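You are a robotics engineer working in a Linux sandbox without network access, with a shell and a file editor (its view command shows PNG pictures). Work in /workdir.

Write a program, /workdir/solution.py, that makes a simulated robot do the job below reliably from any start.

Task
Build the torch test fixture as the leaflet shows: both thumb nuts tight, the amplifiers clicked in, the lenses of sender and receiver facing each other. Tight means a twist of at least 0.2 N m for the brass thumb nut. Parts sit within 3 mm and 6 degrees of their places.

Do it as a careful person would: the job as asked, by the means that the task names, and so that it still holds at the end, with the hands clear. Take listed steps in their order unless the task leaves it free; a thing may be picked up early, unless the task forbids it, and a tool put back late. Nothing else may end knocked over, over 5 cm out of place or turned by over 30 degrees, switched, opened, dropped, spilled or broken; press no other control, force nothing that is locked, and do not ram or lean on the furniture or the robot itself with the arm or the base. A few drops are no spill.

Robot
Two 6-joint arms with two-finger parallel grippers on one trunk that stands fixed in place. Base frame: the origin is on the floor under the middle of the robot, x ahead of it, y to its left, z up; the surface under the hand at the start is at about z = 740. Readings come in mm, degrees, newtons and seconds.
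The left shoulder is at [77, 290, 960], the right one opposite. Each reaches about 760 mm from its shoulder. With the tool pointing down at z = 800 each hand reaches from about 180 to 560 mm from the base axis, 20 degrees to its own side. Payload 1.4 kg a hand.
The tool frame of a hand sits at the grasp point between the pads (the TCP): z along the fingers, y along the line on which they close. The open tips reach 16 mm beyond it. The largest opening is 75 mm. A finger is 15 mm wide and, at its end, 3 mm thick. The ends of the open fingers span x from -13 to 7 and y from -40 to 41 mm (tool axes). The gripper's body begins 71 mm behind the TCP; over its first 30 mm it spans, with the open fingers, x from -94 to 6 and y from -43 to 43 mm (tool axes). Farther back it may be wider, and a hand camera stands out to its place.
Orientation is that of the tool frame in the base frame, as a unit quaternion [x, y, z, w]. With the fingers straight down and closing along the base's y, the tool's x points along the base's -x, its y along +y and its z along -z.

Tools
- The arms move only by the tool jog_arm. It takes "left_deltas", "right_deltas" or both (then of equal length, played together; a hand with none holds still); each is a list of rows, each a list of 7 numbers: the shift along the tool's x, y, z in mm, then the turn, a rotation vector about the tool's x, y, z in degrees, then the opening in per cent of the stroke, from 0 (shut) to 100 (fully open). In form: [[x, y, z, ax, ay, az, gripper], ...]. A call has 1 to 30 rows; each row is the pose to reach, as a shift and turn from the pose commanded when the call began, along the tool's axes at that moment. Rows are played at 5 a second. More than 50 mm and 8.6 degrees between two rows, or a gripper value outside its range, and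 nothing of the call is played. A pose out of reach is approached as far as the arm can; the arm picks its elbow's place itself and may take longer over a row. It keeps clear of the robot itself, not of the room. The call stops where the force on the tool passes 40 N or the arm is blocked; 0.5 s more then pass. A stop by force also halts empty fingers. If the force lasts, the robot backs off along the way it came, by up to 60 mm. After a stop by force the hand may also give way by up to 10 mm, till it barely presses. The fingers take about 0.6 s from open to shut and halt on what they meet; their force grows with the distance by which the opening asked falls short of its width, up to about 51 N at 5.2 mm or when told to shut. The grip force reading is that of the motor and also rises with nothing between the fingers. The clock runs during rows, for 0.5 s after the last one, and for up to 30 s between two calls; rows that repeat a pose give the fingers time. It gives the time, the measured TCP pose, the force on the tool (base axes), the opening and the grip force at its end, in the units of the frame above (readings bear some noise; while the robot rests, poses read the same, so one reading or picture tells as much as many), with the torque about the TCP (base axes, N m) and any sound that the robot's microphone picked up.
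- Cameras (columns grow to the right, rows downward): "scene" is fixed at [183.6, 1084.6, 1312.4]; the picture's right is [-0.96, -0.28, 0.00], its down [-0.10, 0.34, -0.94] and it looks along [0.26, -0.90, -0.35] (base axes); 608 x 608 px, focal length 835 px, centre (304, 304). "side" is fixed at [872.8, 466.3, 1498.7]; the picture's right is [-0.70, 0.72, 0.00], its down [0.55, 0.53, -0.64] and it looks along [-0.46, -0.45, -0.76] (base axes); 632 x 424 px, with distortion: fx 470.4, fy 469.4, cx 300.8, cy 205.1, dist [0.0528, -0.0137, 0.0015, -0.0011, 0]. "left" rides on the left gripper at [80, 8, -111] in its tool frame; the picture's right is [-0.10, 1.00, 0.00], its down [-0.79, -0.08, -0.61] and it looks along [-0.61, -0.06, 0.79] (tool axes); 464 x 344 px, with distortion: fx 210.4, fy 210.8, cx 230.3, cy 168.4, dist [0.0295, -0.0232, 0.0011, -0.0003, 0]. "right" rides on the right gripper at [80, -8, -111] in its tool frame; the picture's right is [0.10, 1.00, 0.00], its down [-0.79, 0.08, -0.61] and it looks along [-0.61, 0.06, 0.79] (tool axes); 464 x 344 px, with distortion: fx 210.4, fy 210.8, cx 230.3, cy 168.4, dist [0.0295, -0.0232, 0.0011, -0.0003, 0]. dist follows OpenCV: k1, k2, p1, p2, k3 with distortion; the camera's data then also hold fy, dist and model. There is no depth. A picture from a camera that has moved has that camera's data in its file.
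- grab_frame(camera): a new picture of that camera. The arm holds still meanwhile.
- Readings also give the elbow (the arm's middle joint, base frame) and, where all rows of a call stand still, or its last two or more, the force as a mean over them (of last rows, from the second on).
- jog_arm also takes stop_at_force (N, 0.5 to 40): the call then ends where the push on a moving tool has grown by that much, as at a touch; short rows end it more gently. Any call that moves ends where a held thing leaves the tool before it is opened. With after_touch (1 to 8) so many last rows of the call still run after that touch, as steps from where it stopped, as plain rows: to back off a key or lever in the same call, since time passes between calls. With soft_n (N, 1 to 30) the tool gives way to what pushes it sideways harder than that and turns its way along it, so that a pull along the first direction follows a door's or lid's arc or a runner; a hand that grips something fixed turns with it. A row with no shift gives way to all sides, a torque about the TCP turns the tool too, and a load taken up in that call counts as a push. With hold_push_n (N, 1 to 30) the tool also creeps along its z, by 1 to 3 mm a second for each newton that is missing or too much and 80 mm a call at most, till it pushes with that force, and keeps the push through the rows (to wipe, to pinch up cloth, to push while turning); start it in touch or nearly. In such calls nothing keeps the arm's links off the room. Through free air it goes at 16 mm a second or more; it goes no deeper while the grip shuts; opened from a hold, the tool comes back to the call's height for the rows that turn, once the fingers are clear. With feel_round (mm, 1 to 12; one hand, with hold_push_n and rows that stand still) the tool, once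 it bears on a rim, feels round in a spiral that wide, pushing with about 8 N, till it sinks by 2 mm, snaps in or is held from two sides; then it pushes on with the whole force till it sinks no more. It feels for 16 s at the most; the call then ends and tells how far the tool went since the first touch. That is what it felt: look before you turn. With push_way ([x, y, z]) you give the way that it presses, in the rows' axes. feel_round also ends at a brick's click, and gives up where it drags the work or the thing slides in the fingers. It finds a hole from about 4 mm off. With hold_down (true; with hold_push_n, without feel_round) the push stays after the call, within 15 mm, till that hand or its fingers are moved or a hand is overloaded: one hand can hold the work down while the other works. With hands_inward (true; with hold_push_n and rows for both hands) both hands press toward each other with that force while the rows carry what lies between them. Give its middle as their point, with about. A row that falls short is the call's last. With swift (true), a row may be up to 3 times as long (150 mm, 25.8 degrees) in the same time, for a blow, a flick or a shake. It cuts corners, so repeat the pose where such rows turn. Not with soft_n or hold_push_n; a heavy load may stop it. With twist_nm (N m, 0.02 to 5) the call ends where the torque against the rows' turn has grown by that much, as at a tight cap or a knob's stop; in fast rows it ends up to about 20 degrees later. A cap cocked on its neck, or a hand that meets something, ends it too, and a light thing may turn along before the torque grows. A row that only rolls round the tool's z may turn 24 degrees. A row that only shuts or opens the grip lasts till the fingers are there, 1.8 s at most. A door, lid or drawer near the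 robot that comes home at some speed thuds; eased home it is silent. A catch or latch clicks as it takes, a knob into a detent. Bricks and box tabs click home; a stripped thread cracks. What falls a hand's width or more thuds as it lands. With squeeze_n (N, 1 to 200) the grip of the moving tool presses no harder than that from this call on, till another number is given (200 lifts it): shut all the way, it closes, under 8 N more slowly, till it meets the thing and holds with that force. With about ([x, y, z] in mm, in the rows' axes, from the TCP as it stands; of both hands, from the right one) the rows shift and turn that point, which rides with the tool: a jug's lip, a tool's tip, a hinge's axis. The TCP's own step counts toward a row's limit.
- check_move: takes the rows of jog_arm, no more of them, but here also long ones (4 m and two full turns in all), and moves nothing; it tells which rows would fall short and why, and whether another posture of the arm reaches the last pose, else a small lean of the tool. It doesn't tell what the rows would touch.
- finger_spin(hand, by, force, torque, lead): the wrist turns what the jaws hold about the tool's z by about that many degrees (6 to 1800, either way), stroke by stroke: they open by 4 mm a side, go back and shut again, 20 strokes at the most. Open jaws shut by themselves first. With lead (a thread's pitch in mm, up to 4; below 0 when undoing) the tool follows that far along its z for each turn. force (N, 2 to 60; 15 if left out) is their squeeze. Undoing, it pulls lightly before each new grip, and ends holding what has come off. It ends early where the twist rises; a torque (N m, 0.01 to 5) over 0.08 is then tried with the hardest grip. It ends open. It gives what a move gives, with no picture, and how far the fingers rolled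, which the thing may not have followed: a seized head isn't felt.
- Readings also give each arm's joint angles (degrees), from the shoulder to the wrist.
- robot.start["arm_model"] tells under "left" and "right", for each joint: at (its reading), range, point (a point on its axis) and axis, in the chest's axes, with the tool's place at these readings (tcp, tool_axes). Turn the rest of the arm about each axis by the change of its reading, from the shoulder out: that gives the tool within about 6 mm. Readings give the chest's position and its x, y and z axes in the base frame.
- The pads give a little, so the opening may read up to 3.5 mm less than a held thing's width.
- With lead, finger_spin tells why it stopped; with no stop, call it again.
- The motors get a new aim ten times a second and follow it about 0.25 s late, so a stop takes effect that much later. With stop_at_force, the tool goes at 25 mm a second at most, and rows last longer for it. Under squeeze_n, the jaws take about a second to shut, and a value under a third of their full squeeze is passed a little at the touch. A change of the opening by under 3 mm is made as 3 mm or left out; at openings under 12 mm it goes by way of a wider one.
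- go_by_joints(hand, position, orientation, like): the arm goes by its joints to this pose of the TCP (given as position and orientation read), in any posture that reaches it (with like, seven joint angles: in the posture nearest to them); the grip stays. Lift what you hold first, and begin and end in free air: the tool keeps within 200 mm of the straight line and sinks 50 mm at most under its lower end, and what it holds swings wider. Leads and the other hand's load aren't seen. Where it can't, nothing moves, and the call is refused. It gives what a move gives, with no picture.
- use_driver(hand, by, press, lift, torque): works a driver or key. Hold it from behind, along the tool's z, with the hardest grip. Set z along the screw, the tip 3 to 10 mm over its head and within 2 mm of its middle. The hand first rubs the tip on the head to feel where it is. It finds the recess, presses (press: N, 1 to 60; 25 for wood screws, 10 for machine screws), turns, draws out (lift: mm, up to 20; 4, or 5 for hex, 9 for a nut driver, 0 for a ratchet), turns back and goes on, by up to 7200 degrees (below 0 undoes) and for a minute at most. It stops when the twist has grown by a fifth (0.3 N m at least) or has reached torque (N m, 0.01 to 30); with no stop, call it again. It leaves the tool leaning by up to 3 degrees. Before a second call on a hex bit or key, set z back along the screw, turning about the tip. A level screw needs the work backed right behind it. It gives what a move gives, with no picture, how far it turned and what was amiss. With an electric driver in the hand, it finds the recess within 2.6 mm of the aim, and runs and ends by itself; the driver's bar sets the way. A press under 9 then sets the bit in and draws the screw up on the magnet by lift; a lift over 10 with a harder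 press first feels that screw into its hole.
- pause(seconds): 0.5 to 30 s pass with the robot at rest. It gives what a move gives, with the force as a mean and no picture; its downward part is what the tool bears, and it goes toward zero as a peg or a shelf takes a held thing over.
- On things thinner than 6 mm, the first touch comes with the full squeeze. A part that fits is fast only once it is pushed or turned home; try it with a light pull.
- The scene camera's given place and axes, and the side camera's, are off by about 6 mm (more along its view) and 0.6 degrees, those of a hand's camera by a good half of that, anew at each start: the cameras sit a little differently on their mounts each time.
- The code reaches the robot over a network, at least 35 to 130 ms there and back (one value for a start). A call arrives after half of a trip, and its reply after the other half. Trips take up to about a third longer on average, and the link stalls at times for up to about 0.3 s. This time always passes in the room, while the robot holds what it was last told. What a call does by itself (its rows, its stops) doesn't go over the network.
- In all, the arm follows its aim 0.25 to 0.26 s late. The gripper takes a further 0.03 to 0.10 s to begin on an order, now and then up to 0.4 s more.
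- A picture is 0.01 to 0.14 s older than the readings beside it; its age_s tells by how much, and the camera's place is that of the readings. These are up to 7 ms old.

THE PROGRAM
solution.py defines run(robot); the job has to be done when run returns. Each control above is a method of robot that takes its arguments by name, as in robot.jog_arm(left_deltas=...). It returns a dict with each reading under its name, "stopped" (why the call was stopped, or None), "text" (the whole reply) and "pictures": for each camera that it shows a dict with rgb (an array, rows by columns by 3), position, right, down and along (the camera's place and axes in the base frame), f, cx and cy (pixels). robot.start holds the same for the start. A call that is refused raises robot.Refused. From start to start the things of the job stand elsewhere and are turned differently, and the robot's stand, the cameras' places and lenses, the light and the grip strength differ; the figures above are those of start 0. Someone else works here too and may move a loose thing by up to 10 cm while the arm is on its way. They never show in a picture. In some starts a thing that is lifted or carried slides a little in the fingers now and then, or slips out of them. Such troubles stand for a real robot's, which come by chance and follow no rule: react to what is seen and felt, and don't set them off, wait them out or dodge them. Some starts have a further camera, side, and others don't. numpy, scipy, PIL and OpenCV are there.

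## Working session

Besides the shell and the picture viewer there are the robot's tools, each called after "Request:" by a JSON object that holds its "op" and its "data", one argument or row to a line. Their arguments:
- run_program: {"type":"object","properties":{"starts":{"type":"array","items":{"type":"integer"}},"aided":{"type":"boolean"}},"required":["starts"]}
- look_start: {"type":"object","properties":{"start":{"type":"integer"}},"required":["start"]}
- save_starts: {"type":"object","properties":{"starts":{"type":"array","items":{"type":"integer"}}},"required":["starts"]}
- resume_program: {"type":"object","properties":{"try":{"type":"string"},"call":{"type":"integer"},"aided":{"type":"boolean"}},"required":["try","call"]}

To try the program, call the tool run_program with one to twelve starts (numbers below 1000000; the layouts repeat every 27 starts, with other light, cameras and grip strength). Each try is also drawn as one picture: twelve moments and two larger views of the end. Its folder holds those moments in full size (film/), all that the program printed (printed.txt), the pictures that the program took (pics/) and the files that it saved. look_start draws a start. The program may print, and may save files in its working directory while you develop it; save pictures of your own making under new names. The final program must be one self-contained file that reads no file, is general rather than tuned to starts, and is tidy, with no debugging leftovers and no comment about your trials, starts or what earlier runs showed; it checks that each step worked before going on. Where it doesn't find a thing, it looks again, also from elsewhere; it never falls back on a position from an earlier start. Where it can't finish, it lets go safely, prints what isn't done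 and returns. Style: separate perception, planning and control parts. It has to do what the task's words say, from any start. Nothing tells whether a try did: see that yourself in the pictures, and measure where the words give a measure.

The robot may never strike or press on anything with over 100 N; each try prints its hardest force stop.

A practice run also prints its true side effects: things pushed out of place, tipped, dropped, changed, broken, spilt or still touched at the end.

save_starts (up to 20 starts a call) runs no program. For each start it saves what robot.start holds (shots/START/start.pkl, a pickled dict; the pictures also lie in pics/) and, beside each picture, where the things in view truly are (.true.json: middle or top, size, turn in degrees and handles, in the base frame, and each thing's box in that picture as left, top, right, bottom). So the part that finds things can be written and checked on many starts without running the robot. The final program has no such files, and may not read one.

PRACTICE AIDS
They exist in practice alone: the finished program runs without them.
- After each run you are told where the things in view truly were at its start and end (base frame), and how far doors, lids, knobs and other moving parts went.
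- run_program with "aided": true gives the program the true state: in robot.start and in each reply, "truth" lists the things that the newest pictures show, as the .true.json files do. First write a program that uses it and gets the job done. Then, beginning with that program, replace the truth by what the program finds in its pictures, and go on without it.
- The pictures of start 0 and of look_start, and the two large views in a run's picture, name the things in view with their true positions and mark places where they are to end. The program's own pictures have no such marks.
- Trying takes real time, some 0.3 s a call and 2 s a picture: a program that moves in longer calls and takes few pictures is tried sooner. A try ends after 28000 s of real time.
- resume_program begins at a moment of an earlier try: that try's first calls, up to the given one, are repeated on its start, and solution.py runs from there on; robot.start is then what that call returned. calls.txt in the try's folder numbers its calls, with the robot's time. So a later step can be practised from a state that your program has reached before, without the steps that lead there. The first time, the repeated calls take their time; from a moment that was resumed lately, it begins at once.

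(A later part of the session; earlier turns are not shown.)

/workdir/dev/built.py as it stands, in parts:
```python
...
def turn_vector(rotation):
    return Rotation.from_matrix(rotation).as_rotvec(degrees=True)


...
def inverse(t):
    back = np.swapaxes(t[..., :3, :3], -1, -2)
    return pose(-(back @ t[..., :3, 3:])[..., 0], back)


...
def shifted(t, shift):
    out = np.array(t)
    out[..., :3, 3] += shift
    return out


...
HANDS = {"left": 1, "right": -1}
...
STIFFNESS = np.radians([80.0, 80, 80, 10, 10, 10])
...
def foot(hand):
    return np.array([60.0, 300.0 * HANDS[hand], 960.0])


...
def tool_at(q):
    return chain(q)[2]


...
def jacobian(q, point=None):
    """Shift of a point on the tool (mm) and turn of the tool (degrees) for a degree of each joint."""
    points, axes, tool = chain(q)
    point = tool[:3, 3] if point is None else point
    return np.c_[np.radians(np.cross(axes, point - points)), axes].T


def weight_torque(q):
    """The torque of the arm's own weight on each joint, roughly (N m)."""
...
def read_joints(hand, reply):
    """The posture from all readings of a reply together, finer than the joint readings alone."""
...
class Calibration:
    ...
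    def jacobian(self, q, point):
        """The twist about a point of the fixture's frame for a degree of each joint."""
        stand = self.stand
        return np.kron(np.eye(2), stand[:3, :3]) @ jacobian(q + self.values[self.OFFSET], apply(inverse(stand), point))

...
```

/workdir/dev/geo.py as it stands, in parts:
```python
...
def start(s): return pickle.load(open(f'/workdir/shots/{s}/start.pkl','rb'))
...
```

```bash
cd /workdir && cat dev/cal1.py dev/models.py dev/dv.py dev/load.py dev/mk.sh dev/geo.py; cat dev/a3.py | head -40
```

```text
from load import *
import time,a3
np.set_printoptions(precision=1,suppress=True,linewidth=220)
PLATE=box(-150,0,56,176,760,768,'plate')
def work(s):
    L=pics(f'008_start{s}',('left','right')); st=start(s); pl=[t for t in L[0]['truth'] if t['name']=='nest plate'][0]['centre']; P=np.array([pl[0]+150,pl[1],0.]); V=[]; o=''
    for h in HANDS:
        mount=inverse(shifted(tool_at(read_joints(h,st)),foot(h)))@View(st['pictures'][h]).given
        C=Calibration(pose(foot(h)-P+[8,-10,0]),mount); errs=[]; sh=[]; t0=time.time()
        W=[p for p in L if p['cam']==h and 'dq' in p['read']][:-3]
        first=max(range(len(W)),key=lambda i:len(visible_edges(View(dict(W[i],position=W[i]['position']-P)),LANDMARKS,TABLE))*(W[i]['position'][2]>980)); W=W[first:]+W[:first]
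        for p in W:
            v=View(p); a3.mask(v); q=joints_for(shifted(v.given,-foot(h))@inverse(mount)); hd=-np.sign(p['read']['dq'])
            v.pose=pred=C.camera(q,hd); D=C.doubt(q,hd)
            f=locate_camera(v,LANDMARKS,TABLE+FITTINGS+PLATE,D); sh.append(f.share)
            v.doubt=D
            if f.share>.3 and f.seen>25: C.learn(q,hd,f); v.pose=f.pose; errs.append(twist_between(pred,f.pose)); v.doubt=np.linalg.inv(np.linalg.inv(D)+f.information)+doubt_of(.2,.05)
            v.p=p; v.P=P[:2]; v.n=f.seen*1.4; v.frac=f.share+.2; v.q=q; v.hd=hd; V.append(v); del v.image, v.light
        errs=np.array(errs)
        o+=f'{s} {h} {len(errs)}/{len(W)} t={(time.time()-t0)/len(W):.2f} share {np.percentile(sh,[0,20,50]).round(2)} first {errs[:3,:3].round().tolist()} med|e| {np.median(np.abs(errs[6:]),0)*[1,1,1,10,10,10]} max {np.abs(errs[6:,:3]).max():.1f}\n      off {C.values[:6]} flex {C.values[7:11]*10} play {C.values[12:18]*10} stand {C.values[18:24]+[8,-10,0,0,0,0]} mount {C.values[24:27]}\n'
    pickle.dump(V,open(f'V{s}.pkl','wb')); return o
if __name__=='__main__':
    import multiprocessing as mp
    print(''.join(mp.Pool(2).map(work,[1,6,7,11,12,19])))
from load import *
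def lens(d,l,z,a): return solid(True,(a+l/2,0,z),(d/2,d/2,l/2),'black',about(1,90.))
M={
 'buffer':(dict(d=16,h=10,b=7),lambda d,h,b:cylinder(0,0,d,-h,h,'red')+cylinder(0,0,b,-h-.02,h+.02,'hole')),
 'brass thumb nut':(dict(d=26,t=9,z=-3,u=16,l=-9,b=6),lambda d,t,z,u,l,b:cylinder(0,0,d,z,t,'brass')+cylinder(0,0,u,l,z,'brass')+cylinder(0,0,b,l-.02,t+.02,'hole')),
 'fibre amplifier':(dict(l=40,w=14,h=13.5),lambda l,w,h:box(0,0,l,w,-h,h,'yellow')),
 'head nest':(dict(d=50,t=14,z=-6,u=27,l=-14),lambda d,t,z,u,l:cylinder(0,0,d,z,t,'blue')+cylinder(0,0,u,l,z,'blue')),
 'barrel holder':(dict(d=42,t=36,z=-28,u=33,l=-36,b=34),lambda d,t,z,u,l,b:cylinder(0,0,d,z,t,'white')+cylinder(0,0,u,l,z,'white')+cylinder(0,0,b,z,t+.02,'bore')),
 'setting gauge':(dict(d=33,l=-46,z=24,u=22,t=46),lambda d,l,z,u,t:cylinder(0,0,d,l,z,'steel')+cylinder(0,0,u,z,t,'green')),
 'acrylic post':(dict(w=18,h=33),lambda w,h:box(0,0,w,w,-h,h,'glass')),
 'beam sender':(dict(w=25,h=13,d=10,l=7,z=6),lambda w,h,d,l,z:box(0,0,w,w,-h,h,'orange')+lens(d,l,z,w/2)),
 'beam receiver':(dict(w=25,h=13,d=10,l=7,z=6),lambda w,h,d,l,z:box(0,0,w,w,-h,h,'green')+lens(d,l,z,w/2)),
}
from load import *
def views(s):
    V=pickle.load(open(f'/workdir/dev/V{s}.pkl','rb')); T={}
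    for v in V:
        v.set_balance(np.ones(3))
        for t in v.p['truth']: T[(t['name'],tuple(t['centre']))]=dict(t,c=np.array(t['centre'])-[*v.P,0])
    return V,list(T.values())
def crop(v,c,half,size=230):
    u=v.project(c); r=half*v.focal[0]/v.depth(c); s=size/(2*r)
    return cv2.warpAffine(v.raw,np.array([[s,0,size/2-s*u[0]],[0,s,size/2-s*u[1]]]),(size,size),flags=cv2.INTER_CUBIC)
def show(v,S,X,others=None,half=30,size=190):
    c=X[:3,3]; im=crop(v,c,half,size); u=v.project(c); r=half*v.focal[0]/v.depth(c); s=size/(2*r)
    if v.image is None: v.set_balance(v.balance)
    E=match_edges(v,visible_edges(v,S.at(X),others,2.),2)
    for p,w in zip(v.project(E.points),E.weight): cv2.circle(im,tuple(np.round(((p-u)*s+size/2)*16).astype(int).tolist()),14,(255,0,255) if w>.5 else (0,255,255),-1,cv2.LINE_AA,4)
    return im
import glob,sys,types
src=''.join(open(f).read()+'\n\n' for f in sorted(glob.glob('/workdir/src/*.py')))
open('/workdir/dev/built.py','w').write(src)
sys.path.insert(0,'/workdir/dev')
from built import *
from geo import pics,sheet,start,pickle,json
def overlay(v,E,s=3,col=(255,0,255),im=None):
    if im is None: im=cv2.resize(v.raw,None,fx=s,fy=s,interpolation=cv2.INTER_CUBIC)
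    P=E.points if hasattr(E,'points') else E
    for u in v.project(P): cv2.circle(im,tuple(np.round(((u+.5)*s-.5)*16).astype(int).tolist()),12,col,-1,cv2.LINE_AA,4)
    return im
#!/bin/bash
# mk.sh file... : solution.py = src + extra dev files
cd /workdir; for f in src/*.py "$@"; do cat $f; echo; echo; done | sed -e :a -e '/^\n*$/{$d;N;ba' -e '}' > solution.py; python3 -m py_compile solution.py && wc -l solution.py
import numpy as np, cv2, pickle, json
np.set_printoptions(precision=1,suppress=True,linewidth=200)
def Rcam(p): return np.stack([p['right'],p['down'],p['along']],1).astype(float)
def Kd(p): return np.array([[p['f'],0,p['cx']],[0,p.get('fy',p['f']),p['cy']],[0,0,1.]]),np.array(p.get('dist',np.zeros(5)),float)
def ray(p,uv):
    K,d=Kd(p); n=cv2.undistortPoints(np.array(uv,float).reshape(-1,1,2),K,d).reshape(-1,2)
    return np.c_[n,np.ones(len(n))]@Rcam(p).T
def hit(p,uv,z):
    r=ray(p,uv); o=np.array(p['position']); return o+r*((z-o[2])/r[:,2])[:,None]
def proj(p,X):
    K,d=Kd(p); c=(np.array(X,float).reshape(-1,3)-p['position'])@Rcam(p)
    return cv2.projectPoints(c,np.zeros(3),np.zeros(3),K,d)[0].reshape(-1,2)
def start(s): return pickle.load(open(f'/workdir/shots/{s}/start.pkl','rb'))
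def pics(run,cam=None):
    L=pickle.load(open(f'/workdir/runs/{run}/log.pkl','rb')); out=[]; last=None
    for n,k,r in L:
        if 'left_position' in r: last=r
        for c,p in r.get('pictures',{}).items():
            if cam is None or c in cam: out.append(dict(p,cam=c,read=last,truth=r.get('truth')))
    return out
def sheet(ims,cols,fn,scale=1,crop=None):
    ims=[i['rgb'] if isinstance(i,dict) else i for i in ims]
    if crop: ims=[i[crop[1]:crop[3],crop[0]:crop[2]] for i in ims]
    if scale!=1: ims=[cv2.resize(i,None,fx=scale,fy=scale,interpolation=cv2.INTER_CUBIC if scale>1 else cv2.INTER_AREA) for i in ims]
    h=max(i.shape[0] for i in ims); w=max(i.shape[1] for i in ims); rows=-(-len(ims)//cols)
    W=np.zeros((rows*h,cols*w,3),np.uint8)
    for k,i in enumerate(ims):
        i=np.ascontiguousarray(i if i.ndim==3 else np.dstack([i]*3)).astype(np.uint8).copy(); cv2.putText(i,str(k),(2,12),0,0.45,(255,0,255),1)
        W[k//cols*h:k//cols*h+i.shape[0],k%cols*w:k%cols*w+i.shape[1]]=i
    cv2.imwrite('/workdir/v/'+fn+'.png',W[...,::-1])
from load import *
D=dict(bl=110,bw=270,bz=760,mx0=-205,mx1=75,my0=-282,my1=290,sx0=-31,sx1=31,sy=-101,si=19,so=27,sz=772,ax=-41,ay0=15,ay1=85,ai=15,aj=41,aw=3,az=764,
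 px=-150,py=0,hb=32,hh=26,hy=28,hs=7,hx=17,hyy=76,ux0=0,ux1=34,uy0=-36,uy1=116,ud=5,ul=803,us=790)
def model(d):
    d=types.SimpleNamespace(**d)
    S=[box((d.mx0+d.mx1)/2,(d.my0+d.my1)/2,d.mx1-d.mx0,d.my1-d.my0,740,748,'mat'),box(0,0,d.bl-.02,d.bw-.02,748,d.bz-.1,'cradle'),box(0,0,d.bl,d.bw,d.bz-.1,d.bz,'base')]
    S+=[frame(x,d.sy,d.si,d.si,(d.so-d.si)/2,d.bz,d.sz,'black') for x in (d.sx0,d.sx1)]
    S+=[frame(d.ax,y,d.ai,d.aj,d.aw,d.bz,d.az,'black') for y in (d.ay0,d.ay1)]
    S+=[box(d.px,d.py,56,176,760,768,'plate')]
    S+=[cylinder(d.px+a*d.hx,d.py+b*d.hyy,d.hs,767,768.05,'hole') for a in(1,-1) for b in(1,-1)]
    S+=[cylinder(d.px,d.py+d.hy,d.hb,767,768.05,'hole'),cylinder(d.px,d.py-d.hy,d.hh,767,768.05,'hole')]
    S+=[cylinder(x,y,d.ud,d.bz,z,'steel') for x,y,z in((d.ux0,d.uy0,d.us),(d.ux1,d.uy0,d.ul),(d.ux0,d.uy1,d.ul),(d.ux1,d.uy1,d.us))]
    return union(S)
TAB=box(0,0,900,1600,700,740,'table')
def mask(v):
    cv2.fillPoly(v.free,[np.array([(178,130),(40,240),(60,344),(420,344),(420,235),(292,125),(283,140),(283,235),(190,235),(190,150)])],0)
def locate(v,S,prior,sig=np.array([8,8,8,3,3,3.]),reaches=(14,10,7,5,3,2,2)):
    for reach in reaches:
        E=match_edges(v,visible_edges(v,S,TAB),reach)
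        for it in range(3):
            H,g,w=edge_equations(v,E,v.eye,max(reach*0.4,0.6)); k=1/(0.5+reach*.3)**2
            x=np.linalg.solve(H*k+np.diag(sig**-2.),-g*k-twist_between(prior,v.pose)/sig**2); v.pose=nudged(v.pose,x)
    return E,w
if __name__=='__main__':
  V=[]
  for run,P in (('006_start5',(410,10)),('006_start4',(460,110)),('006_start3',(510,-40))):
    for p in pics(run,('left','right'))[2:]:
        v=View(p); mask(v); v.given=v.pose=shifted(v.given,[-P[0],-P[1],0]); v.p=p; v.run=run; v.P=P
        best=None; S=model(D)
        for a in (-3,0,3):
          for b in (-3,0,3):
            v.pose=nudged(v.given,[0,0,-5,a,b,0]); E,w=locate(v,S,v.given,reaches=(10,6,3,2))
            if best is None or w.sum()>best[0]: best=(w.sum(),v.pose,len(w))
        v.pose=best[1]; print(run,p['cam'],int(best[0]),best[2],twist_between(v.given,v.pose)); V.append(v)
  pickle.dump(V,open('/workdir/dev/V.pkl','wb'))
  sheet([overlay(v,visible_edges(v,S,TAB),2)[:380] for v in V[:16:2]],2,'a')
```

```bash
cd /workdir && cat dev/e3.py; cat tab.py; ls start0 start0/pics shots/0 shots/0/pics 2>/dev/null; python3 -c "
import json
d=json.load(open('shots/0/pics/000_scene.true.json'))
print(json.dumps(d)[:3500])
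"
```

```text
import pickle
def run(robot):
    rng=np.random.default_rng(1); log=[]
    cmd={h:read_joints(h,robot.start) for h in HANDS}
    def play(Q):
        k={}
        for h in Q:
            T0=inverse(tool_at(h,cmd[h])); k[h+'_deltas']=[[*(T0@tool_at(h,q))[:3,3].tolist(),*turn_vector((T0@tool_at(h,q))[:3,:3]).tolist(),100] for q in Q[h]]; cmd[h]=Q[h][-1]
        r=robot.jog_arm(**k); return {h:read_joints(h,r) for h in HANDS},r
    def fr(h,q):
        g=np.abs(weight_torque(h,q)); return np.array([.3,.35+.11*g[1],.5+.08*g[2],.7+.5*g[3],.8,.85])
    E2=np.eye(6)[1]
    for pi,post in enumerate(({'left':[0,45,70,25,5,10],'right':[0,15,100,55,-20,30]},{'left':[0,25,105,10,30,-60],'right':[0,60,40,50,0,0]})):
        tg={h:np.array(post[h],float) for h in HANDS}
        play({h:np.linspace(cmd[h],tg[h],25) for h in HANDS}); q,r=play({h:[tg[h]]*4 for h in HANDS})
        for i in range(45):
            step=(.3,.6,1.0)[i%3]; up=(1.5,2.4,3.6)[i//3%3]
            base={h:q[h]*(1-E2)+E2*(tg[h][1]+rng.uniform(-.2,.2)) for h in HANDS}
            q0,r=play({h:list(base[h]-E2*(fr(h,q[h])+up*np.array([.3,.6,1,1])[:,None])) for h in HANDS})
            n=int(round(up/step)); Q={}
            for h in HANDS:
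                b=q0[h]*(1-E2); Q[h]=[b+E2*(a+fr(h,q[h])[1]) for a in np.linspace(q0[h][1],base[h][1],n+1)]; Q[h].append(Q[h][-1])
            q1,r=play(Q); log.append((pi,step,up,q,base,q0,q1)); q=q1
    pickle.dump(log,open('log.pkl','wb'))
    np.set_printoptions(precision=2,suppress=True)
    for h in HANDS:
      for d in ([0,0,0,0,0,0],[2,-3,2,3,3,3],[-2,3,-2,-3,-3,-3]):
        t=tg[h]+d; T=tool_at(h,t)
        try:
            r=robot.go_by_joints(hand=h,position=T[:3,3].tolist(),orientation=Rotation.from_matrix(T[:3,:3]).as_quat().tolist(),like=r[h+'_joint angles'])
        except robot.Refused as e: print('refused',e); continue
        print(h,'gbj',read_joints(h,r)-t,r['time_s'],r['stopped']); cmd[h]=t
        e=[]
        for s in (1,-1):
            play({h:[t+s*4*f for f in (0,.5,1,1)]}); q,r=play({h:[t+s*4*f for f in (.8,.6,.4,.2,0,0,0,0)]}); e.append(q[h]-t)
        print('    bias',(e[0]+e[1])/2,'fric',(e[0]-e[1])/2,fr(h,t))
    print(r['text'])
import json,glob,pickle
for s in range(27):
    seen={}
    for f in sorted(glob.glob(f'shots/{s}/pics/*.true.json')):
        for t in json.load(open(f))['things']:
            seen[(t['name'],tuple(t['centre']))]=t
    st=pickle.load(open(f'shots/{s}/start.pkl','rb'))
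    print('--',s,len(seen),list(st['pictures']),st['left_position'],st['right_position'])
    print('  '+'; '.join(f"{k[0].split()[-1]} {int(k[1][0])},{int(k[1][1])},{int(k[1][2])} y{int(t['yaw'])}"+(f" T{t['tilt']}" if t['tilt'] else '') for k,t in sorted(seen.items())))
shots/0:
pics
start.pkl

shots/0/pics:
000_left.json
000_left.png
000_left.true.json
000_right.json
000_right.png
000_right.true.json
000_scene.json
000_scene.png
000_scene.true.json
000_side.json
000_side.png
000_side.true.json

start0:
pics

start0/pics:
000_left.json
000_left.png
000_right.json
000_right.png
000_scene.json
000_scene.png
000_side.json
000_side.png
{"time_s": 0.0, "things": [{"name": "buffer", "centre": [475.0, -172.0, 758.0], "size": [16.0, 16.0, 20.0], "yaw": -26.0, "tilt": 0, "foot_top_z": [748.0, 768.0], "box": [332, 328, 342, 343]}, {"name": "buffer", "centre": [463.0, -105.0, 758.0], "size": [16.0, 16.0, 20.0], "yaw": 111.0, "tilt": 0, "foot_top_z": [748.0, 768.0], "box": [329, 345, 339, 360]}, {"name": "buffer", "centre": [583.0, 230.0, 758.0], "size": [16.0, 16.0, 20.0], "yaw": -21.0, "tilt": 0, "foot_top_z": [748.0, 768.0], "box": [173, 436, 187, 456]}, {"name": "buffer", "centre": [405.0, 197.0, 758.0], "size": [16.0, 16.0, 20.0], "yaw": -108.0, "tilt": 0, "foot_top_z": [748.0, 768.0], "box": [315, 443, 328, 463]}, {"name": "nest plate", "centre": [410.0, -40.0, 764.0], "size": [176.0, 56.0, 8.0], "yaw": -90.0, "tilt": 0, "foot_top_z": [760.0, 768.0], "box": [326, 343, 387, 401]}, {"name": "barrel holder", "centre": [599.0, 159.0, 784.0], "size": [42.0, 42.0, 72.0], "yaw": -32.0, "tilt": 0, "foot_top_z": [748.0, 820.0], "box": [172, 370, 206, 430]}, {"name": "head nest", "centre": [410.0, 103.0, 762.0], "size": [50.0, 50.0, 28.0], "yaw": -90.0, "tilt": 0, "foot_top_z": [748.0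, 776.0], "box": [317, 397, 354, 429]}, {"name": "setting gauge", "centre": [542.0, -214.0, 794.0], "size": [33.0, 33.0, 92.0], "yaw": -109.0, "tilt": 0, "foot_top_z": [748.0, 840.0], "box": [296, 276, 315, 329]}, {"name": "acrylic post", "centre": [415.0, -225.0, 781.0], "size": [18.0, 18.0, 66.0], "yaw": -173.0, "tilt": 0, "foot_top_z": [748.0, 814.0], "box": [372, 296, 385, 336]}, {"name": "beam sender", "centre": [662.0, -249.0, 752.0], "size": [25.0, 32.0, 26.0], "yaw": 175.0, "tilt": 90, "foot_top_z": [740.0, 765.0], "box": [238, 301, 257, 320]}, {"name": "acrylic post", "centre": [457.0, -377.0, 749.0], "size": [18.0, 18.0, 66.0], "yaw": 99.0, "tilt": 90, "foot_top_z": [740.0, 758.0], "box": [363, 290, 380, 310]}, {"name": "beam receiver", "centre": [622.0, -357.0, 753.0], "size": [25.0, 32.0, 26.0], "yaw": 152.0, "tilt": 67, "foot_top_z": [734.0, 773.0], "box": [274, 282, 295, 301]}, {"name": "brass thumb nut", "centre": [337.0, 176.0, 753.0], "size": [26.0, 26.0, 18.0], "yaw": -92.0, "tilt": 90, "foot_top_z": [737.0, 768.0], "box": [369, 446, 387, 468]}, {"name": "brass thumb nut", "centre": [500.0, 160.0, 757.0], "size": [26.0, 26.0, 18.0], "yaw": 118.0, "tilt": 0, "foot_top_z": [748.0, 766.0], "box": [249, 418, 269, 438]}, {"name": "fibre amplifier", "centre": [414.0, -338.0, 753.0], "size": [40.0, 14.0, 27.0], "yaw": 130.0, "tilt": 80, "foot_top_z": [740.0, 766.0], "box": [379, 303, 402, 313]}, {"name": "fibre amplifier", "centre": [372.0, -345.0, 752.0], "size": [40.0, 14.0, 27.0], "yaw": -71.0, "tilt": 94, "foot_top_z": [740.0, 764.0], "box": [407, 304, 423, 315]}]}
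```

View /workdir/start0/pics/000_scene.png

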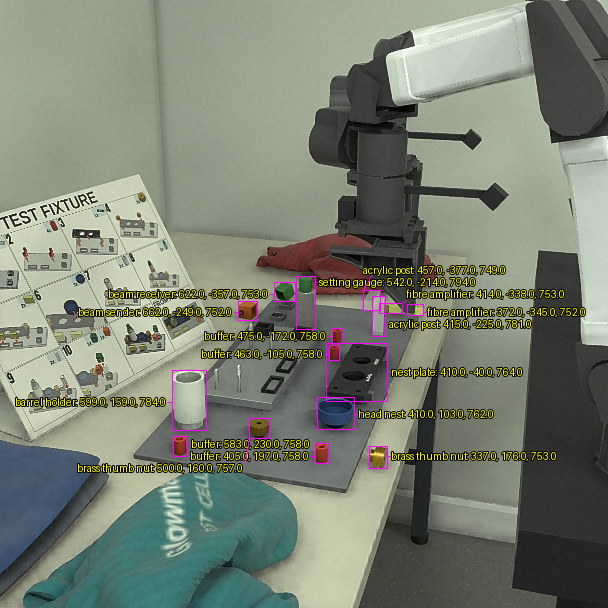

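```bash
cd /workdir && cat > dev/e4.py <<'EOF'
import pickle
def run(robot):
    rng=np.random.default_rng(2); log=[]; cmd={}
    def play(Q):
        k={}
        for h in Q:
            T0=inverse(tool_at(cmd[h])); D=T0@tool_at(np.array(Q[h])); k[h+'_deltas']=np.c_[D[:,:3,3],turn_vector(D[:,:3,:3]),np.full(len(D),100)].tolist(); cmd[h]=Q[h][-1]
        r=robot.jog_arm(**k); return {h:read_joints(h,r) for h in HANDS},r
    def fr(q):
        g=np.abs(weight_torque(q)); return np.array([.3,.35+.11*g[1],.5+.08*g[2],.7+.5*g[3],.8,.85])
    for pi,post in enumerate(({'left':[0,45,70,25,5,10],'right':[0,15,100,55,-20,30]},{'left':[0,25,105,10,30,-60],'right':[0,55,45,45,0,0]})):
        tg={h:np.array(post[h],float) for h in HANDS}
        for h in HANDS:
            T=shifted(tool_at(tg[h]),foot(h)); r=robot.go_by_joints(hand=h,position=T[:3,3].tolist(),orientation=Rotation.from_matrix(T[:3,:3]).as_quat().tolist(),like=robot.start[h+'_joint angles']); cmd[h]=tg[h]
        q={h:read_joints(h,r) for h in HANDS}
        for i in range(96):
            var=i%8; Q={}; want={}
            for h in HANDS:
                m=np.array([0,0,0,1,1,1.]) if var<5 else np.ones(6)
                d=rng.uniform(-1,1,6)*[.5,.5,.5,1,1,1]-.3*(q[h]-tg[h]); d*=m; w=q[h]+d; want[h]=w; L=fr(q[h])*m; s=np.sign(d)
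                if var==0: rows=[w+s*L]*4+[w]
                elif var==1: rows=[w+s*L*a for a in (2.5,-2.5,2.3,-2.3,2.1,-2.1,1.9,-1.9,1.7,-1.7,1.5,-1.5,0)]
                elif var==2: rows=[w+s*L*a for a in (4,-4,3.5,-3.5,3,-3,2.5,-2.5,2,-2,1.5,-1.5,0)]
                elif var==3: rows=[w+s*L*a for a in (1.9,1.9,-1.7,-1.7,1.5,1.5,-1.4,-1.4,1.25,1.25,-1.1,-1.1,0)]
                elif var==4: rows=[w-s*(L+1.5*m)]*3+[w+s*L]*6+[w]
                elif var==5: rows=[w+s*L*a for a in (2.5,-2.5,2.3,-2.3,2.1,-2.1,1.9,-1.9,1.7,-1.7,1.5,-1.5,1.3,-1.3,1.1,-1.1,0)]
                elif var==6: rows=[w+s*L*a for a in (1.9,1.9,-1.7,-1.7,1.5,1.5,-1.4,-1.4,1.25,1.25,-1.1,-1.1,1,1,-.9,-.9,0)]
                else: rows=[w-s*(L+1.5)]*3+[w+s*(L-a) for a in (1.5,1.1,.7,.3,0,0,0,0)]+[w]
                Q[h]=rows
            q1,r=play(Q); log.append((pi,var,q,want,Q,q1,{k:v for k,v in r.items() if k not in('pictures','text')})); q=q1
    pickle.dump(log,open('log.pkl','wb')); print(r['text'])
EOF
dev/mk.sh dev/e4.py; cat dev/a6.py
```

```text
730 solution.py
from load import *
import xlib
from scipy.optimize import least_squares
def frames(h,a):
    out=[]; R=about(2,a[0]); p=np.array([60,-300*xlib.SG[h],960.]); out.append((p,EZ)); p=p+R@[20,0,0]; n=R[:,1]
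    out.append((p,n)); p=p+R@about(1,a[1])@[0,0,264]; out.append((p,n)); p=p+R@about(1,a[1]+a[2]-13.76)@[0,0,252.24]; out.append((p,n))
    R=R@about(1,a[1]+a[2]+a[3]); p=p+R@[0,0,74]; out.append((p,R[:,0])); R=R@about(0,a[4]); out.append((p,R[:,2])); R=R@about(2,a[5])
    return out,pose(p+R@[44,0,166.3],R)
def grav(h,a):
    F,T=frames(h,a); m=[(1,(F[1][0]+F[2][0])/2,1.47),(2,(F[2][0]+F[3][0])/2,.98),(3,(F[3][0]+F[4][0])/2,.47),(4,F[4][0]+T[:3,2]*20,.4),(5,F[4][0]+T[:3,2]*70+T[:3,0]*3,.6)]
    return np.array([sum(np.cross(c-F[j][0],[0,0,-9.81*w])@F[j][1] for k,c,w in m if k>=j)/1000 for j in range(6)])
def data(s,h):
    V=[v for v in pickle.load(open(f'V{s}.pkl','rb')) if v.p['cam']==h]
    r=V[1].p['read']; 
    M=np.mean([twist_between(pose(),inverse(frames(h,xlib.qa(h,v.p['read']))[1])@shifted(v.given,[*v.P,0])) for v in V],0); M=nudged(pose(),M)
    V=[v for v in V if v.n>150 and v.frac>.5]
    for v in V:
        T=shifted(v.given,[*v.P,0])@inverse(M); v.q=xlib.ik(h,T[:3,3],T[:3,:3]); v.dq=v.p['read'].get('dq',np.zeros(6)); v.g=grav(h,v.q)
        v.L=np.linalg.cholesky(np.linalg.inv(np.linalg.inv(v.H+np.eye(6)*1e-6)*1.0+np.diag(np.array([.1,.1,.1,.03,.03,.03])**2))).T
    return V,M
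def fit(s,h,use,show=False):
    V,M=data(s,h)
    sig=np.r_[[3]*6,[4]*3,[.5]*3,[.3 if 'g' in use else 1e-4]*6,[.3 if 'b' in use else 1e-4]*6,[5,5,2,.3,.3,.3] if 'w' in use else [1e-4]*6,[.02 if 's' in use else 1e-6]*6,[.3 if 'p' in use else 1e-4]*6]
    def err(x):
        x=x*sig; o=[]
        for v in V:
            T=frames(h,v.q+x[:6]+x[12:18]*v.g+x[18:24]*np.tanh(v.dq*4)+x[30:36]*v.q+x[36:42]*np.tanh(v.g*10))[1]@nudged(M,x[6:12])
            T=nudged(pose(),x[24:30])@shifted(T,[-v.P[0],-v.P[1],0]); o.append(twist_between(T,v.pose))
        return np.array(o)
    r=least_squares(lambda x:np.r_[np.concatenate([v.L@e for v,e in zip(V,err(x))]),x*.5],np.zeros(42),loss='soft_l1',f_scale=2)
    e=err(r.x); np.set_printoptions(precision=2)
    print(s,h,use,len(V),'cost',round(r.cost/len(V),1),'med',np.median(np.abs(e),0))
    if show:
        x=r.x*sig; print('   off',x[:6],'mount',x[6:12],'g',x[12:18],'\n   b',x[18:24],'w',x[24:30],'s',x[30:36]*100,'p',x[36:42])
if __name__=='__main__':
  for s in (6,11):
    for h in ('left','right'):
        for use in ('','g','gb','gbw','gbws','gbwsp'): fit(s,h,use,use in('gbwsp',))
```

Request:
{"op": "run_program", "data": {
  "starts": [3,5]
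}}

```text
start 3: the program crashed; ended at 8 s after 5 calls; force stops 0; side effects: none; picture: runs/012_start3/film.png
truly, at the start (base frame, mm): buffer middle [603.0, -27.0, 750.0], turned 107.0 degrees; buffer middle [394.0, 215.0, 758.0], turned 89.0 degrees; buffer middle [433.0, 143.0, 758.0], turned -59.0 degrees; buffer middle [298.0, 167.0, 750.0], turned -47.0 degrees; nest plate middle [360.0, -40.0, 764.0], turned -90.0 degrees; barrel holder middle [575.0, 224.0, 784.0], turned 92.0 degrees; head nest middle [312.0, 102.0, 762.0], turned 28.0 degrees; setting gauge middle [325.0, -179.0, 794.0], turned -21.0 degrees; acrylic post middle [576.0, -328.0, 781.0], turned 140.0 degrees; beam sender middle [387.0, -326.0, 761.0], turned -3.0 degrees; acrylic post middle [427.0, -282.0, 781.0], turned 28.0 degrees; beam receiver middle [533.0, -262.0, 761.0], turned 0.0 degrees; brass thumb nut middle [404.0, 98.0, 757.0], turned -169.0 degrees; brass thumb nut middle [502.0, 242.0, 757.0], turned -121.0 degrees; fibre amplifier middle [304.0, -272.0, 754.0], turned -163.0 degrees; fibre amplifier middle [487.0, -306.0, 755.0], turned 156.0 degrees
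truly, at the end (base frame, mm): buffer middle [603.0, -27.0, 750.0], turned 107.0 degrees; buffer middle [394.0, 215.0, 758.0], turned 89.0 degrees; buffer middle [433.0, 143.0, 758.0], turned -59.0 degrees; buffer middle [298.0, 167.0, 750.0], turned -47.0 degrees; nest plate middle [360.0, -40.0, 764.0], turned -90.0 degrees; barrel holder middle [575.0, 224.0, 784.0], turned 92.0 degrees; head nest middle [312.0, 102.0, 762.0], turned 28.0 degrees; setting gauge middle [325.0, -179.0, 794.0], turned -21.0 degrees; acrylic post middle [576.0, -328.0, 781.0], turned 140.0 degrees; beam sender middle [387.0, -326.0, 761.0], turned -3.0 degrees; acrylic post middle [427.0, -282.0, 781.0], turned 28.0 degrees; beam receiver middle [533.0, -262.0, 761.0], turned 0.0 degrees; brass thumb nut middle [404.0, 98.0, 757.0], turned -169.0 degrees; brass thumb nut middle [502.0, 242.0, 757.0], turned -121.0 degrees; fibre amplifier middle [304.0, -272.0, 754.0], turned -163.0 degrees; fibre amplifier middle [487.0, -306.0, 755.0], turned 156.0 degrees
Traceback (most recent call last):
  File "solution.py", line 729, in run
    q1,r=play(Q); log.append((pi,var,q,want,Q,q1,{k:v for k,v in r.items() if k not in('pictures','text')})); q=q1
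         ~~~~^^^
  File "solution.py", line 707, in play
    r=robot.jog_arm(**k); return {h:read_joints(h,r) for h in HANDS},r
Refused: row 2 steps farther than a row can; nothing moved

start 5: the program crashed; ended at 7 s after 5 calls; force stops 0; side effects: none; picture: runs/012_start5/film.png
truly, at the start (base frame, mm): buffer middle [313.0, 143.0, 758.0], turned -109.0 degrees; buffer middle [214.0, 239.0, 758.0], turned -99.0 degrees; buffer middle [348.0, 222.0, 758.0], turned -124.0 degrees; buffer middle [310.0, 183.0, 758.0], turned -102.0 degrees; nest plate middle [260.0, 10.0, 764.0], turned -90.0 degrees; barrel holder middle [412.0, 246.0, 784.0], turned -69.0 degrees; head nest middle [224.0, 155.0, 762.0], turned 146.0 degrees; setting gauge middle [227.0, -240.0, 794.0], turned -35.0 degrees; acrylic post middle [485.0, -185.0, 781.0], turned 57.0 degrees; beam sender middle [219.0, -119.0, 761.0], turned 110.0 degrees; acrylic post middle [374.0, -189.0, 781.0], turned 66.0 degrees; beam receiver middle [395.0, -274.0, 761.0], turned -10.0 degrees; brass thumb nut middle [499.0, -18.0, 750.0], turned -7.0 degrees; brass thumb nut middle [532.0, 288.0, 749.0], turned -134.0 degrees; fibre amplifier middle [319.0, -115.0, 755.0], turned 124.0 degrees; fibre amplifier middle [322.0, 41.0, 755.0], turned -88.0 degrees
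truly, at the end (base frame, mm): buffer middle [313.0, 143.0, 758.0], turned -109.0 degrees; buffer middle [214.0, 239.0, 758.0], turned -99.0 degrees; buffer middle [348.0, 222.0, 758.0], turned -124.0 degrees; buffer middle [310.0, 183.0, 758.0], turned -102.0 degrees; nest plate middle [260.0, 10.0, 764.0], turned -90.0 degrees; barrel holder middle [412.0, 246.0, 784.0], turned -69.0 degrees; head nest middle [224.0, 155.0, 762.0], turned 146.0 degrees; setting gauge middle [227.0, -240.0, 794.0], turned -35.0 degrees; acrylic post middle [485.0, -185.0, 781.0], turned 57.0 degrees; beam sender middle [219.0, -119.0, 761.0], turned 110.0 degrees; acrylic post middle [374.0, -189.0, 781.0], turned 66.0 degrees; beam receiver middle [395.0, -274.0, 761.0], turned -10.0 degrees; brass thumb nut middle [499.0, -18.0, 750.0], turned -7.0 degrees; brass thumb nut middle [532.0, 288.0, 749.0], turned -134.0 degrees; fibre amplifier middle [319.0, -115.0, 755.0], turned 124.0 degrees; fibre amplifier middle [322.0, 41.0, 755.0], turned -88.0 degrees
Traceback (most recent call last):
  File "solution.py", line 729, in run
    q1,r=play(Q); log.append((pi,var,q,want,Q,q1,{k:v for k,v in r.items() if k not in('pictures','text')})); q=q1
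         ~~~~^^^
  File "solution.py", line 707, in play
    r=robot.jog_arm(**k); return {h:read_joints(h,r) for h in HANDS},r
Refused: row 2 steps farther than a row can; nothing moved
```

```bash
cd /workdir && python3 - <<'EOF'
s=open('dev/e4.py').read()
s=s.replace("        r=robot.jog_arm(**k); return","        try: r=robot.jog_arm(**k)\n        except robot.Refused: r=robot.jog_arm(swift=True,**k); r['swift']=1\n        return")
open('dev/e4.py','w').write(s)
EOF
dev/mk.sh dev/e4.py
```

```text
732 solution.py
```

Request:
{"op": "run_program", "data": {
  "starts": [3]
}}

```text
start 3: the program ran to its end; ended at 618 s after 275 calls; force stops 0; side effects: none; picture: runs/013_start3/film.png
truly, at the start (base frame, mm): buffer middle [603.0, -27.0, 750.0], turned 107.0 degrees; buffer middle [394.0, 215.0, 758.0], turned 89.0 degrees; buffer middle [433.0, 143.0, 758.0], turned -59.0 degrees; buffer middle [298.0, 167.0, 750.0], turned -47.0 degrees; nest plate middle [360.0, -40.0, 764.0], turned -90.0 degrees; barrel holder middle [575.0, 224.0, 784.0], turned 92.0 degrees; head nest middle [312.0, 102.0, 762.0], turned 28.0 degrees; setting gauge middle [325.0, -179.0, 794.0], turned -21.0 degrees; acrylic post middle [576.0, -328.0, 781.0], turned 140.0 degrees; beam sender middle [387.0, -326.0, 761.0], turned -3.0 degrees; acrylic post middle [427.0, -282.0, 781.0], turned 28.0 degrees; beam receiver middle [533.0, -262.0, 761.0], turned 0.0 degrees; brass thumb nut middle [404.0, 98.0, 757.0], turned -169.0 degrees; brass thumb nut middle [502.0, 242.0, 757.0], turned -121.0 degrees; fibre amplifier middle [304.0, -272.0, 754.0], turned -163.0 degrees; fibre amplifier middle [487.0, -306.0, 755.0], turned 156.0 degrees
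truly, at the end (base frame, mm): buffer middle [603.0, -27.0, 750.0], turned 107.0 degrees; buffer middle [394.0, 215.0, 758.0], turned 89.0 degrees; buffer middle [433.0, 143.0, 758.0], turned -59.0 degrees; buffer middle [298.0, 167.0, 750.0], turned -47.0 degrees; nest plate middle [360.0, -40.0, 764.0], turned -90.0 degrees; barrel holder middle [575.0, 224.0, 784.0], turned 92.0 degrees; head nest middle [312.0, 102.0, 762.0], turned 28.0 degrees; setting gauge middle [325.0, -179.0, 794.0], turned -21.0 degrees; acrylic post middle [576.0, -328.0, 781.0], turned 140.0 degrees; beam sender middle [387.0, -326.0, 761.0], turned -3.0 degrees; acrylic post middle [427.0, -282.0, 781.0], turned 28.0 degrees; beam receiver middle [533.0, -262.0, 761.0], turned 0.0 degrees; brass thumb nut middle [404.0, 98.0, 757.0], turned -169.0 degrees; brass thumb nut middle [502.0, 242.0, 757.0], turned -121.0 degrees; fibre amplifier middle [304.0, -272.0, 754.0], turned -163.0 degrees; fibre amplifier middle [487.0, -306.0, 755.0], turned 156.0 degrees
time_s: 618.4
left_position: [525.7, 184.6, 910.5]
left_orientation: [-0.38, 0.836, -0.365, 0.155]
left_contact_force: [-0.5, -0.2, -1.4]
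left_moment: [0.06, 0.02, 0.06]
left_opening: 75.0
left_finger_force: 0.2
left_joint angles: [0.1, 26.0, 0.0, 105.0, 10.9, 60.6, 59.3]
left_elbow: [196.0, 300.1, 1196.9]
right_position: [636.2, -294.1, 867.0]
right_orientation: [-0.003, 0.967, 0.009, 0.254]
right_contact_force: [10.3, 1.0, 2.2]
right_moment: [0.09, 0.14, -0.02]
right_opening: 75.0
right_finger_force: 0.1
right_joint angles: [0.3, 58.2, 0.0, 45.8, 46.6, 89.1, 0.2]
right_elbow: [303.7, -299.0, 1099.1]
left joints allow a turn about the tool's z of: [180.0, -50.0]
right joints allow a turn about the tool's z of: [120.0, -120.0]
chest position: [-0.1, 0.0, 960.0]
chest axes: [[1.0, 0.0, 0.0], [0.0, 1.0, 0.0], [0.0, 0.0, 1.0]]
```

```bash
cd /workdir/dev && cat > d4.py <<'EOF'
from load import *
np.set_printoptions(precision=2,suppress=True,linewidth=200)
L=pickle.load(open('../runs/013_start3/log.pkl','rb'))
for var in range(8):
    E=np.array([[l[5][h]-l[3][h] for l in L if l[1]==var and l[0]==pi] for h in HANDS for pi in (0,1)])
    S=np.array([[np.sign(l[3][h]-l[2][h]) for l in L if l[1]==var and l[0]==pi] for h in HANDS for pi in (0,1)])
    m=E.mean(1,keepdims=True); a=((E-m)*S).mean(1,keepdims=True)
    print(var,'rms',np.sqrt((E**2).mean((0,1))),'sd',(E-m).std((0,1)),'over',a.mean((0,1)),'res',(E-m-a*S).std((0,1)),sum('swift' in l[6] for l in L if l[1]==var))
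    if var in(1,3,6): print(m[:,0])
# aim from force
for h in HANDS:
  for pi in (0,1):
    X=[];Y=[]
    for l in L:
        if l[0]!=pi: continue
        q=l[5][h]; J=jacobian(q); r=l[6]; tau=np.degrees(J[:3].T)@np.array(r[h+'_contact_force'])/1000+J[3:].T@np.array(r[h+'_moment'])
        X.append(l[4][h][-1]-q); Y.append(-tau/STIFFNESS)
    X=np.array(X);Y=np.array(Y); print(h,pi,'slope',np.array([np.polyfit(X[:,j],Y[:,j],1)[0] for j in range(6)]),'bias',(Y-X).mean(0),'sd',(Y-X).std(0))
EOF
export OMP_NUM_THREADS=1; python3 d4.py
```

```text
0 rms [0.08 0.04 0.16 0.27 0.24 0.17] sd [0.08 0.03 0.12 0.25 0.23 0.17] over [ 0.    0.    0.    0.03 -0.09  0.06] res [0.08 0.03 0.12 0.23 0.2  0.13] 0
1 rms [0.06 0.03 0.21 0.19 0.21 0.12] sd [0.06 0.03 0.2  0.18 0.19 0.11] over [ 0.    0.    0.   -0.07 -0.15 -0.06] res [0.06 0.03 0.2  0.15 0.11 0.09] 3
[[ 0.03  0.    0.02 -0.01 -0.03  0.06]
 [-0.    0.01  0.    0.11 -0.06  0.01]
 [-0.01  0.   -0.01  0.    0.14  0.02]
 [-0.01  0.03  0.11  0.02  0.    0.07]]
2 rms [0.07 0.03 0.23 0.3  0.2  0.16] sd [0.07 0.03 0.19 0.26 0.16 0.15] over [ 0.    0.    0.   -0.1  -0.11 -0.11] res [0.07 0.03 0.19 0.23 0.11 0.09] 24
3 rms [0.06 0.03 0.11 0.2  0.13 0.14] sd [0.06 0.03 0.1  0.18 0.09 0.11] over [ 0.    0.    0.   -0.02 -0.01 -0.07] res [0.06 0.03 0.1  0.16 0.09 0.09] 0
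[[-0.01 -0.01  0.02  0.06 -0.01  0.14]
 [-0.01 -0.01 -0.    0.17 -0.14  0.01]
 [ 0.03 -0.01 -0.    0.06  0.12 -0.02]
 [-0.01  0.02  0.06  0.04 -0.05 -0.06]]
4 rms [0.07 0.03 0.19 0.34 0.19 0.18] sd [0.06 0.03 0.16 0.32 0.16 0.17] over [ 0.    0.    0.    0.02 -0.09  0.01] res [0.06 0.03 0.16 0.3  0.12 0.1 ] 0
5 rms [0.11 0.29 0.66 0.33 0.18 0.13] sd [0.1  0.27 0.46 0.32 0.16 0.12] over [-0.06  0.02  0.02 -0.12 -0.09 -0.06] res [0.09 0.27 0.46 0.28 0.12 0.1 ] 24
6 rms [0.09 0.44 0.73 0.34 0.14 0.12] sd [0.08 0.33 0.59 0.33 0.09 0.12] over [-0.    0.   -0.01 -0.07 -0.01 -0.03] res [0.08 0.32 0.59 0.31 0.08 0.11] 20
[[-0.01  0.45  0.26  0.11 -0.04  0.04]
 [-0.04  0.19  0.27  0.05 -0.13 -0.04]
 [ 0.03  0.15  0.23  0.05  0.15 -0.  ]
 [-0.01  0.3   0.73 -0.09  0.01 -0.  ]]
7 rms [0.14 0.45 0.47 0.3  0.23 0.18] sd [0.13 0.27 0.41 0.3  0.17 0.18] over [-0.1  -0.17 -0.05  0.03 -0.11  0.07] res [0.08 0.19 0.41 0.28 0.11 0.1 ] 8
left 0 slope [0.14 0.05 0.83 1.13 0.51 0.25] bias [ 0.03 -0.01  0.04 -0.18 -0.05  0.09] sd [0.19 0.5  0.67 4.01 0.45 0.27]
left 1 slope [ 0.27  0.23  1.01 -1.48  1.07  0.34] bias [ 0.03 -0.03 -0.07 -0.49 -0.13 -0.11] sd [0.29 0.27 0.39 1.93 0.89 0.39]
right 0 slope [ 0.15 -0.13  0.97  1.32  0.3   0.6 ] bias [-0.03 -0.    0.02 -0.3  -0.02  0.01] sd [0.2  0.24 0.37 2.05 0.59 0.33]
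right 1 slope [-0.15 -0.98  1.06 -6.    0.99  0.33] bias [-0.   -0.01  0.21 -0.16 -0.02 -0.02] sd [0.21 1.05 1.14 8.5  0.47 0.21]
```

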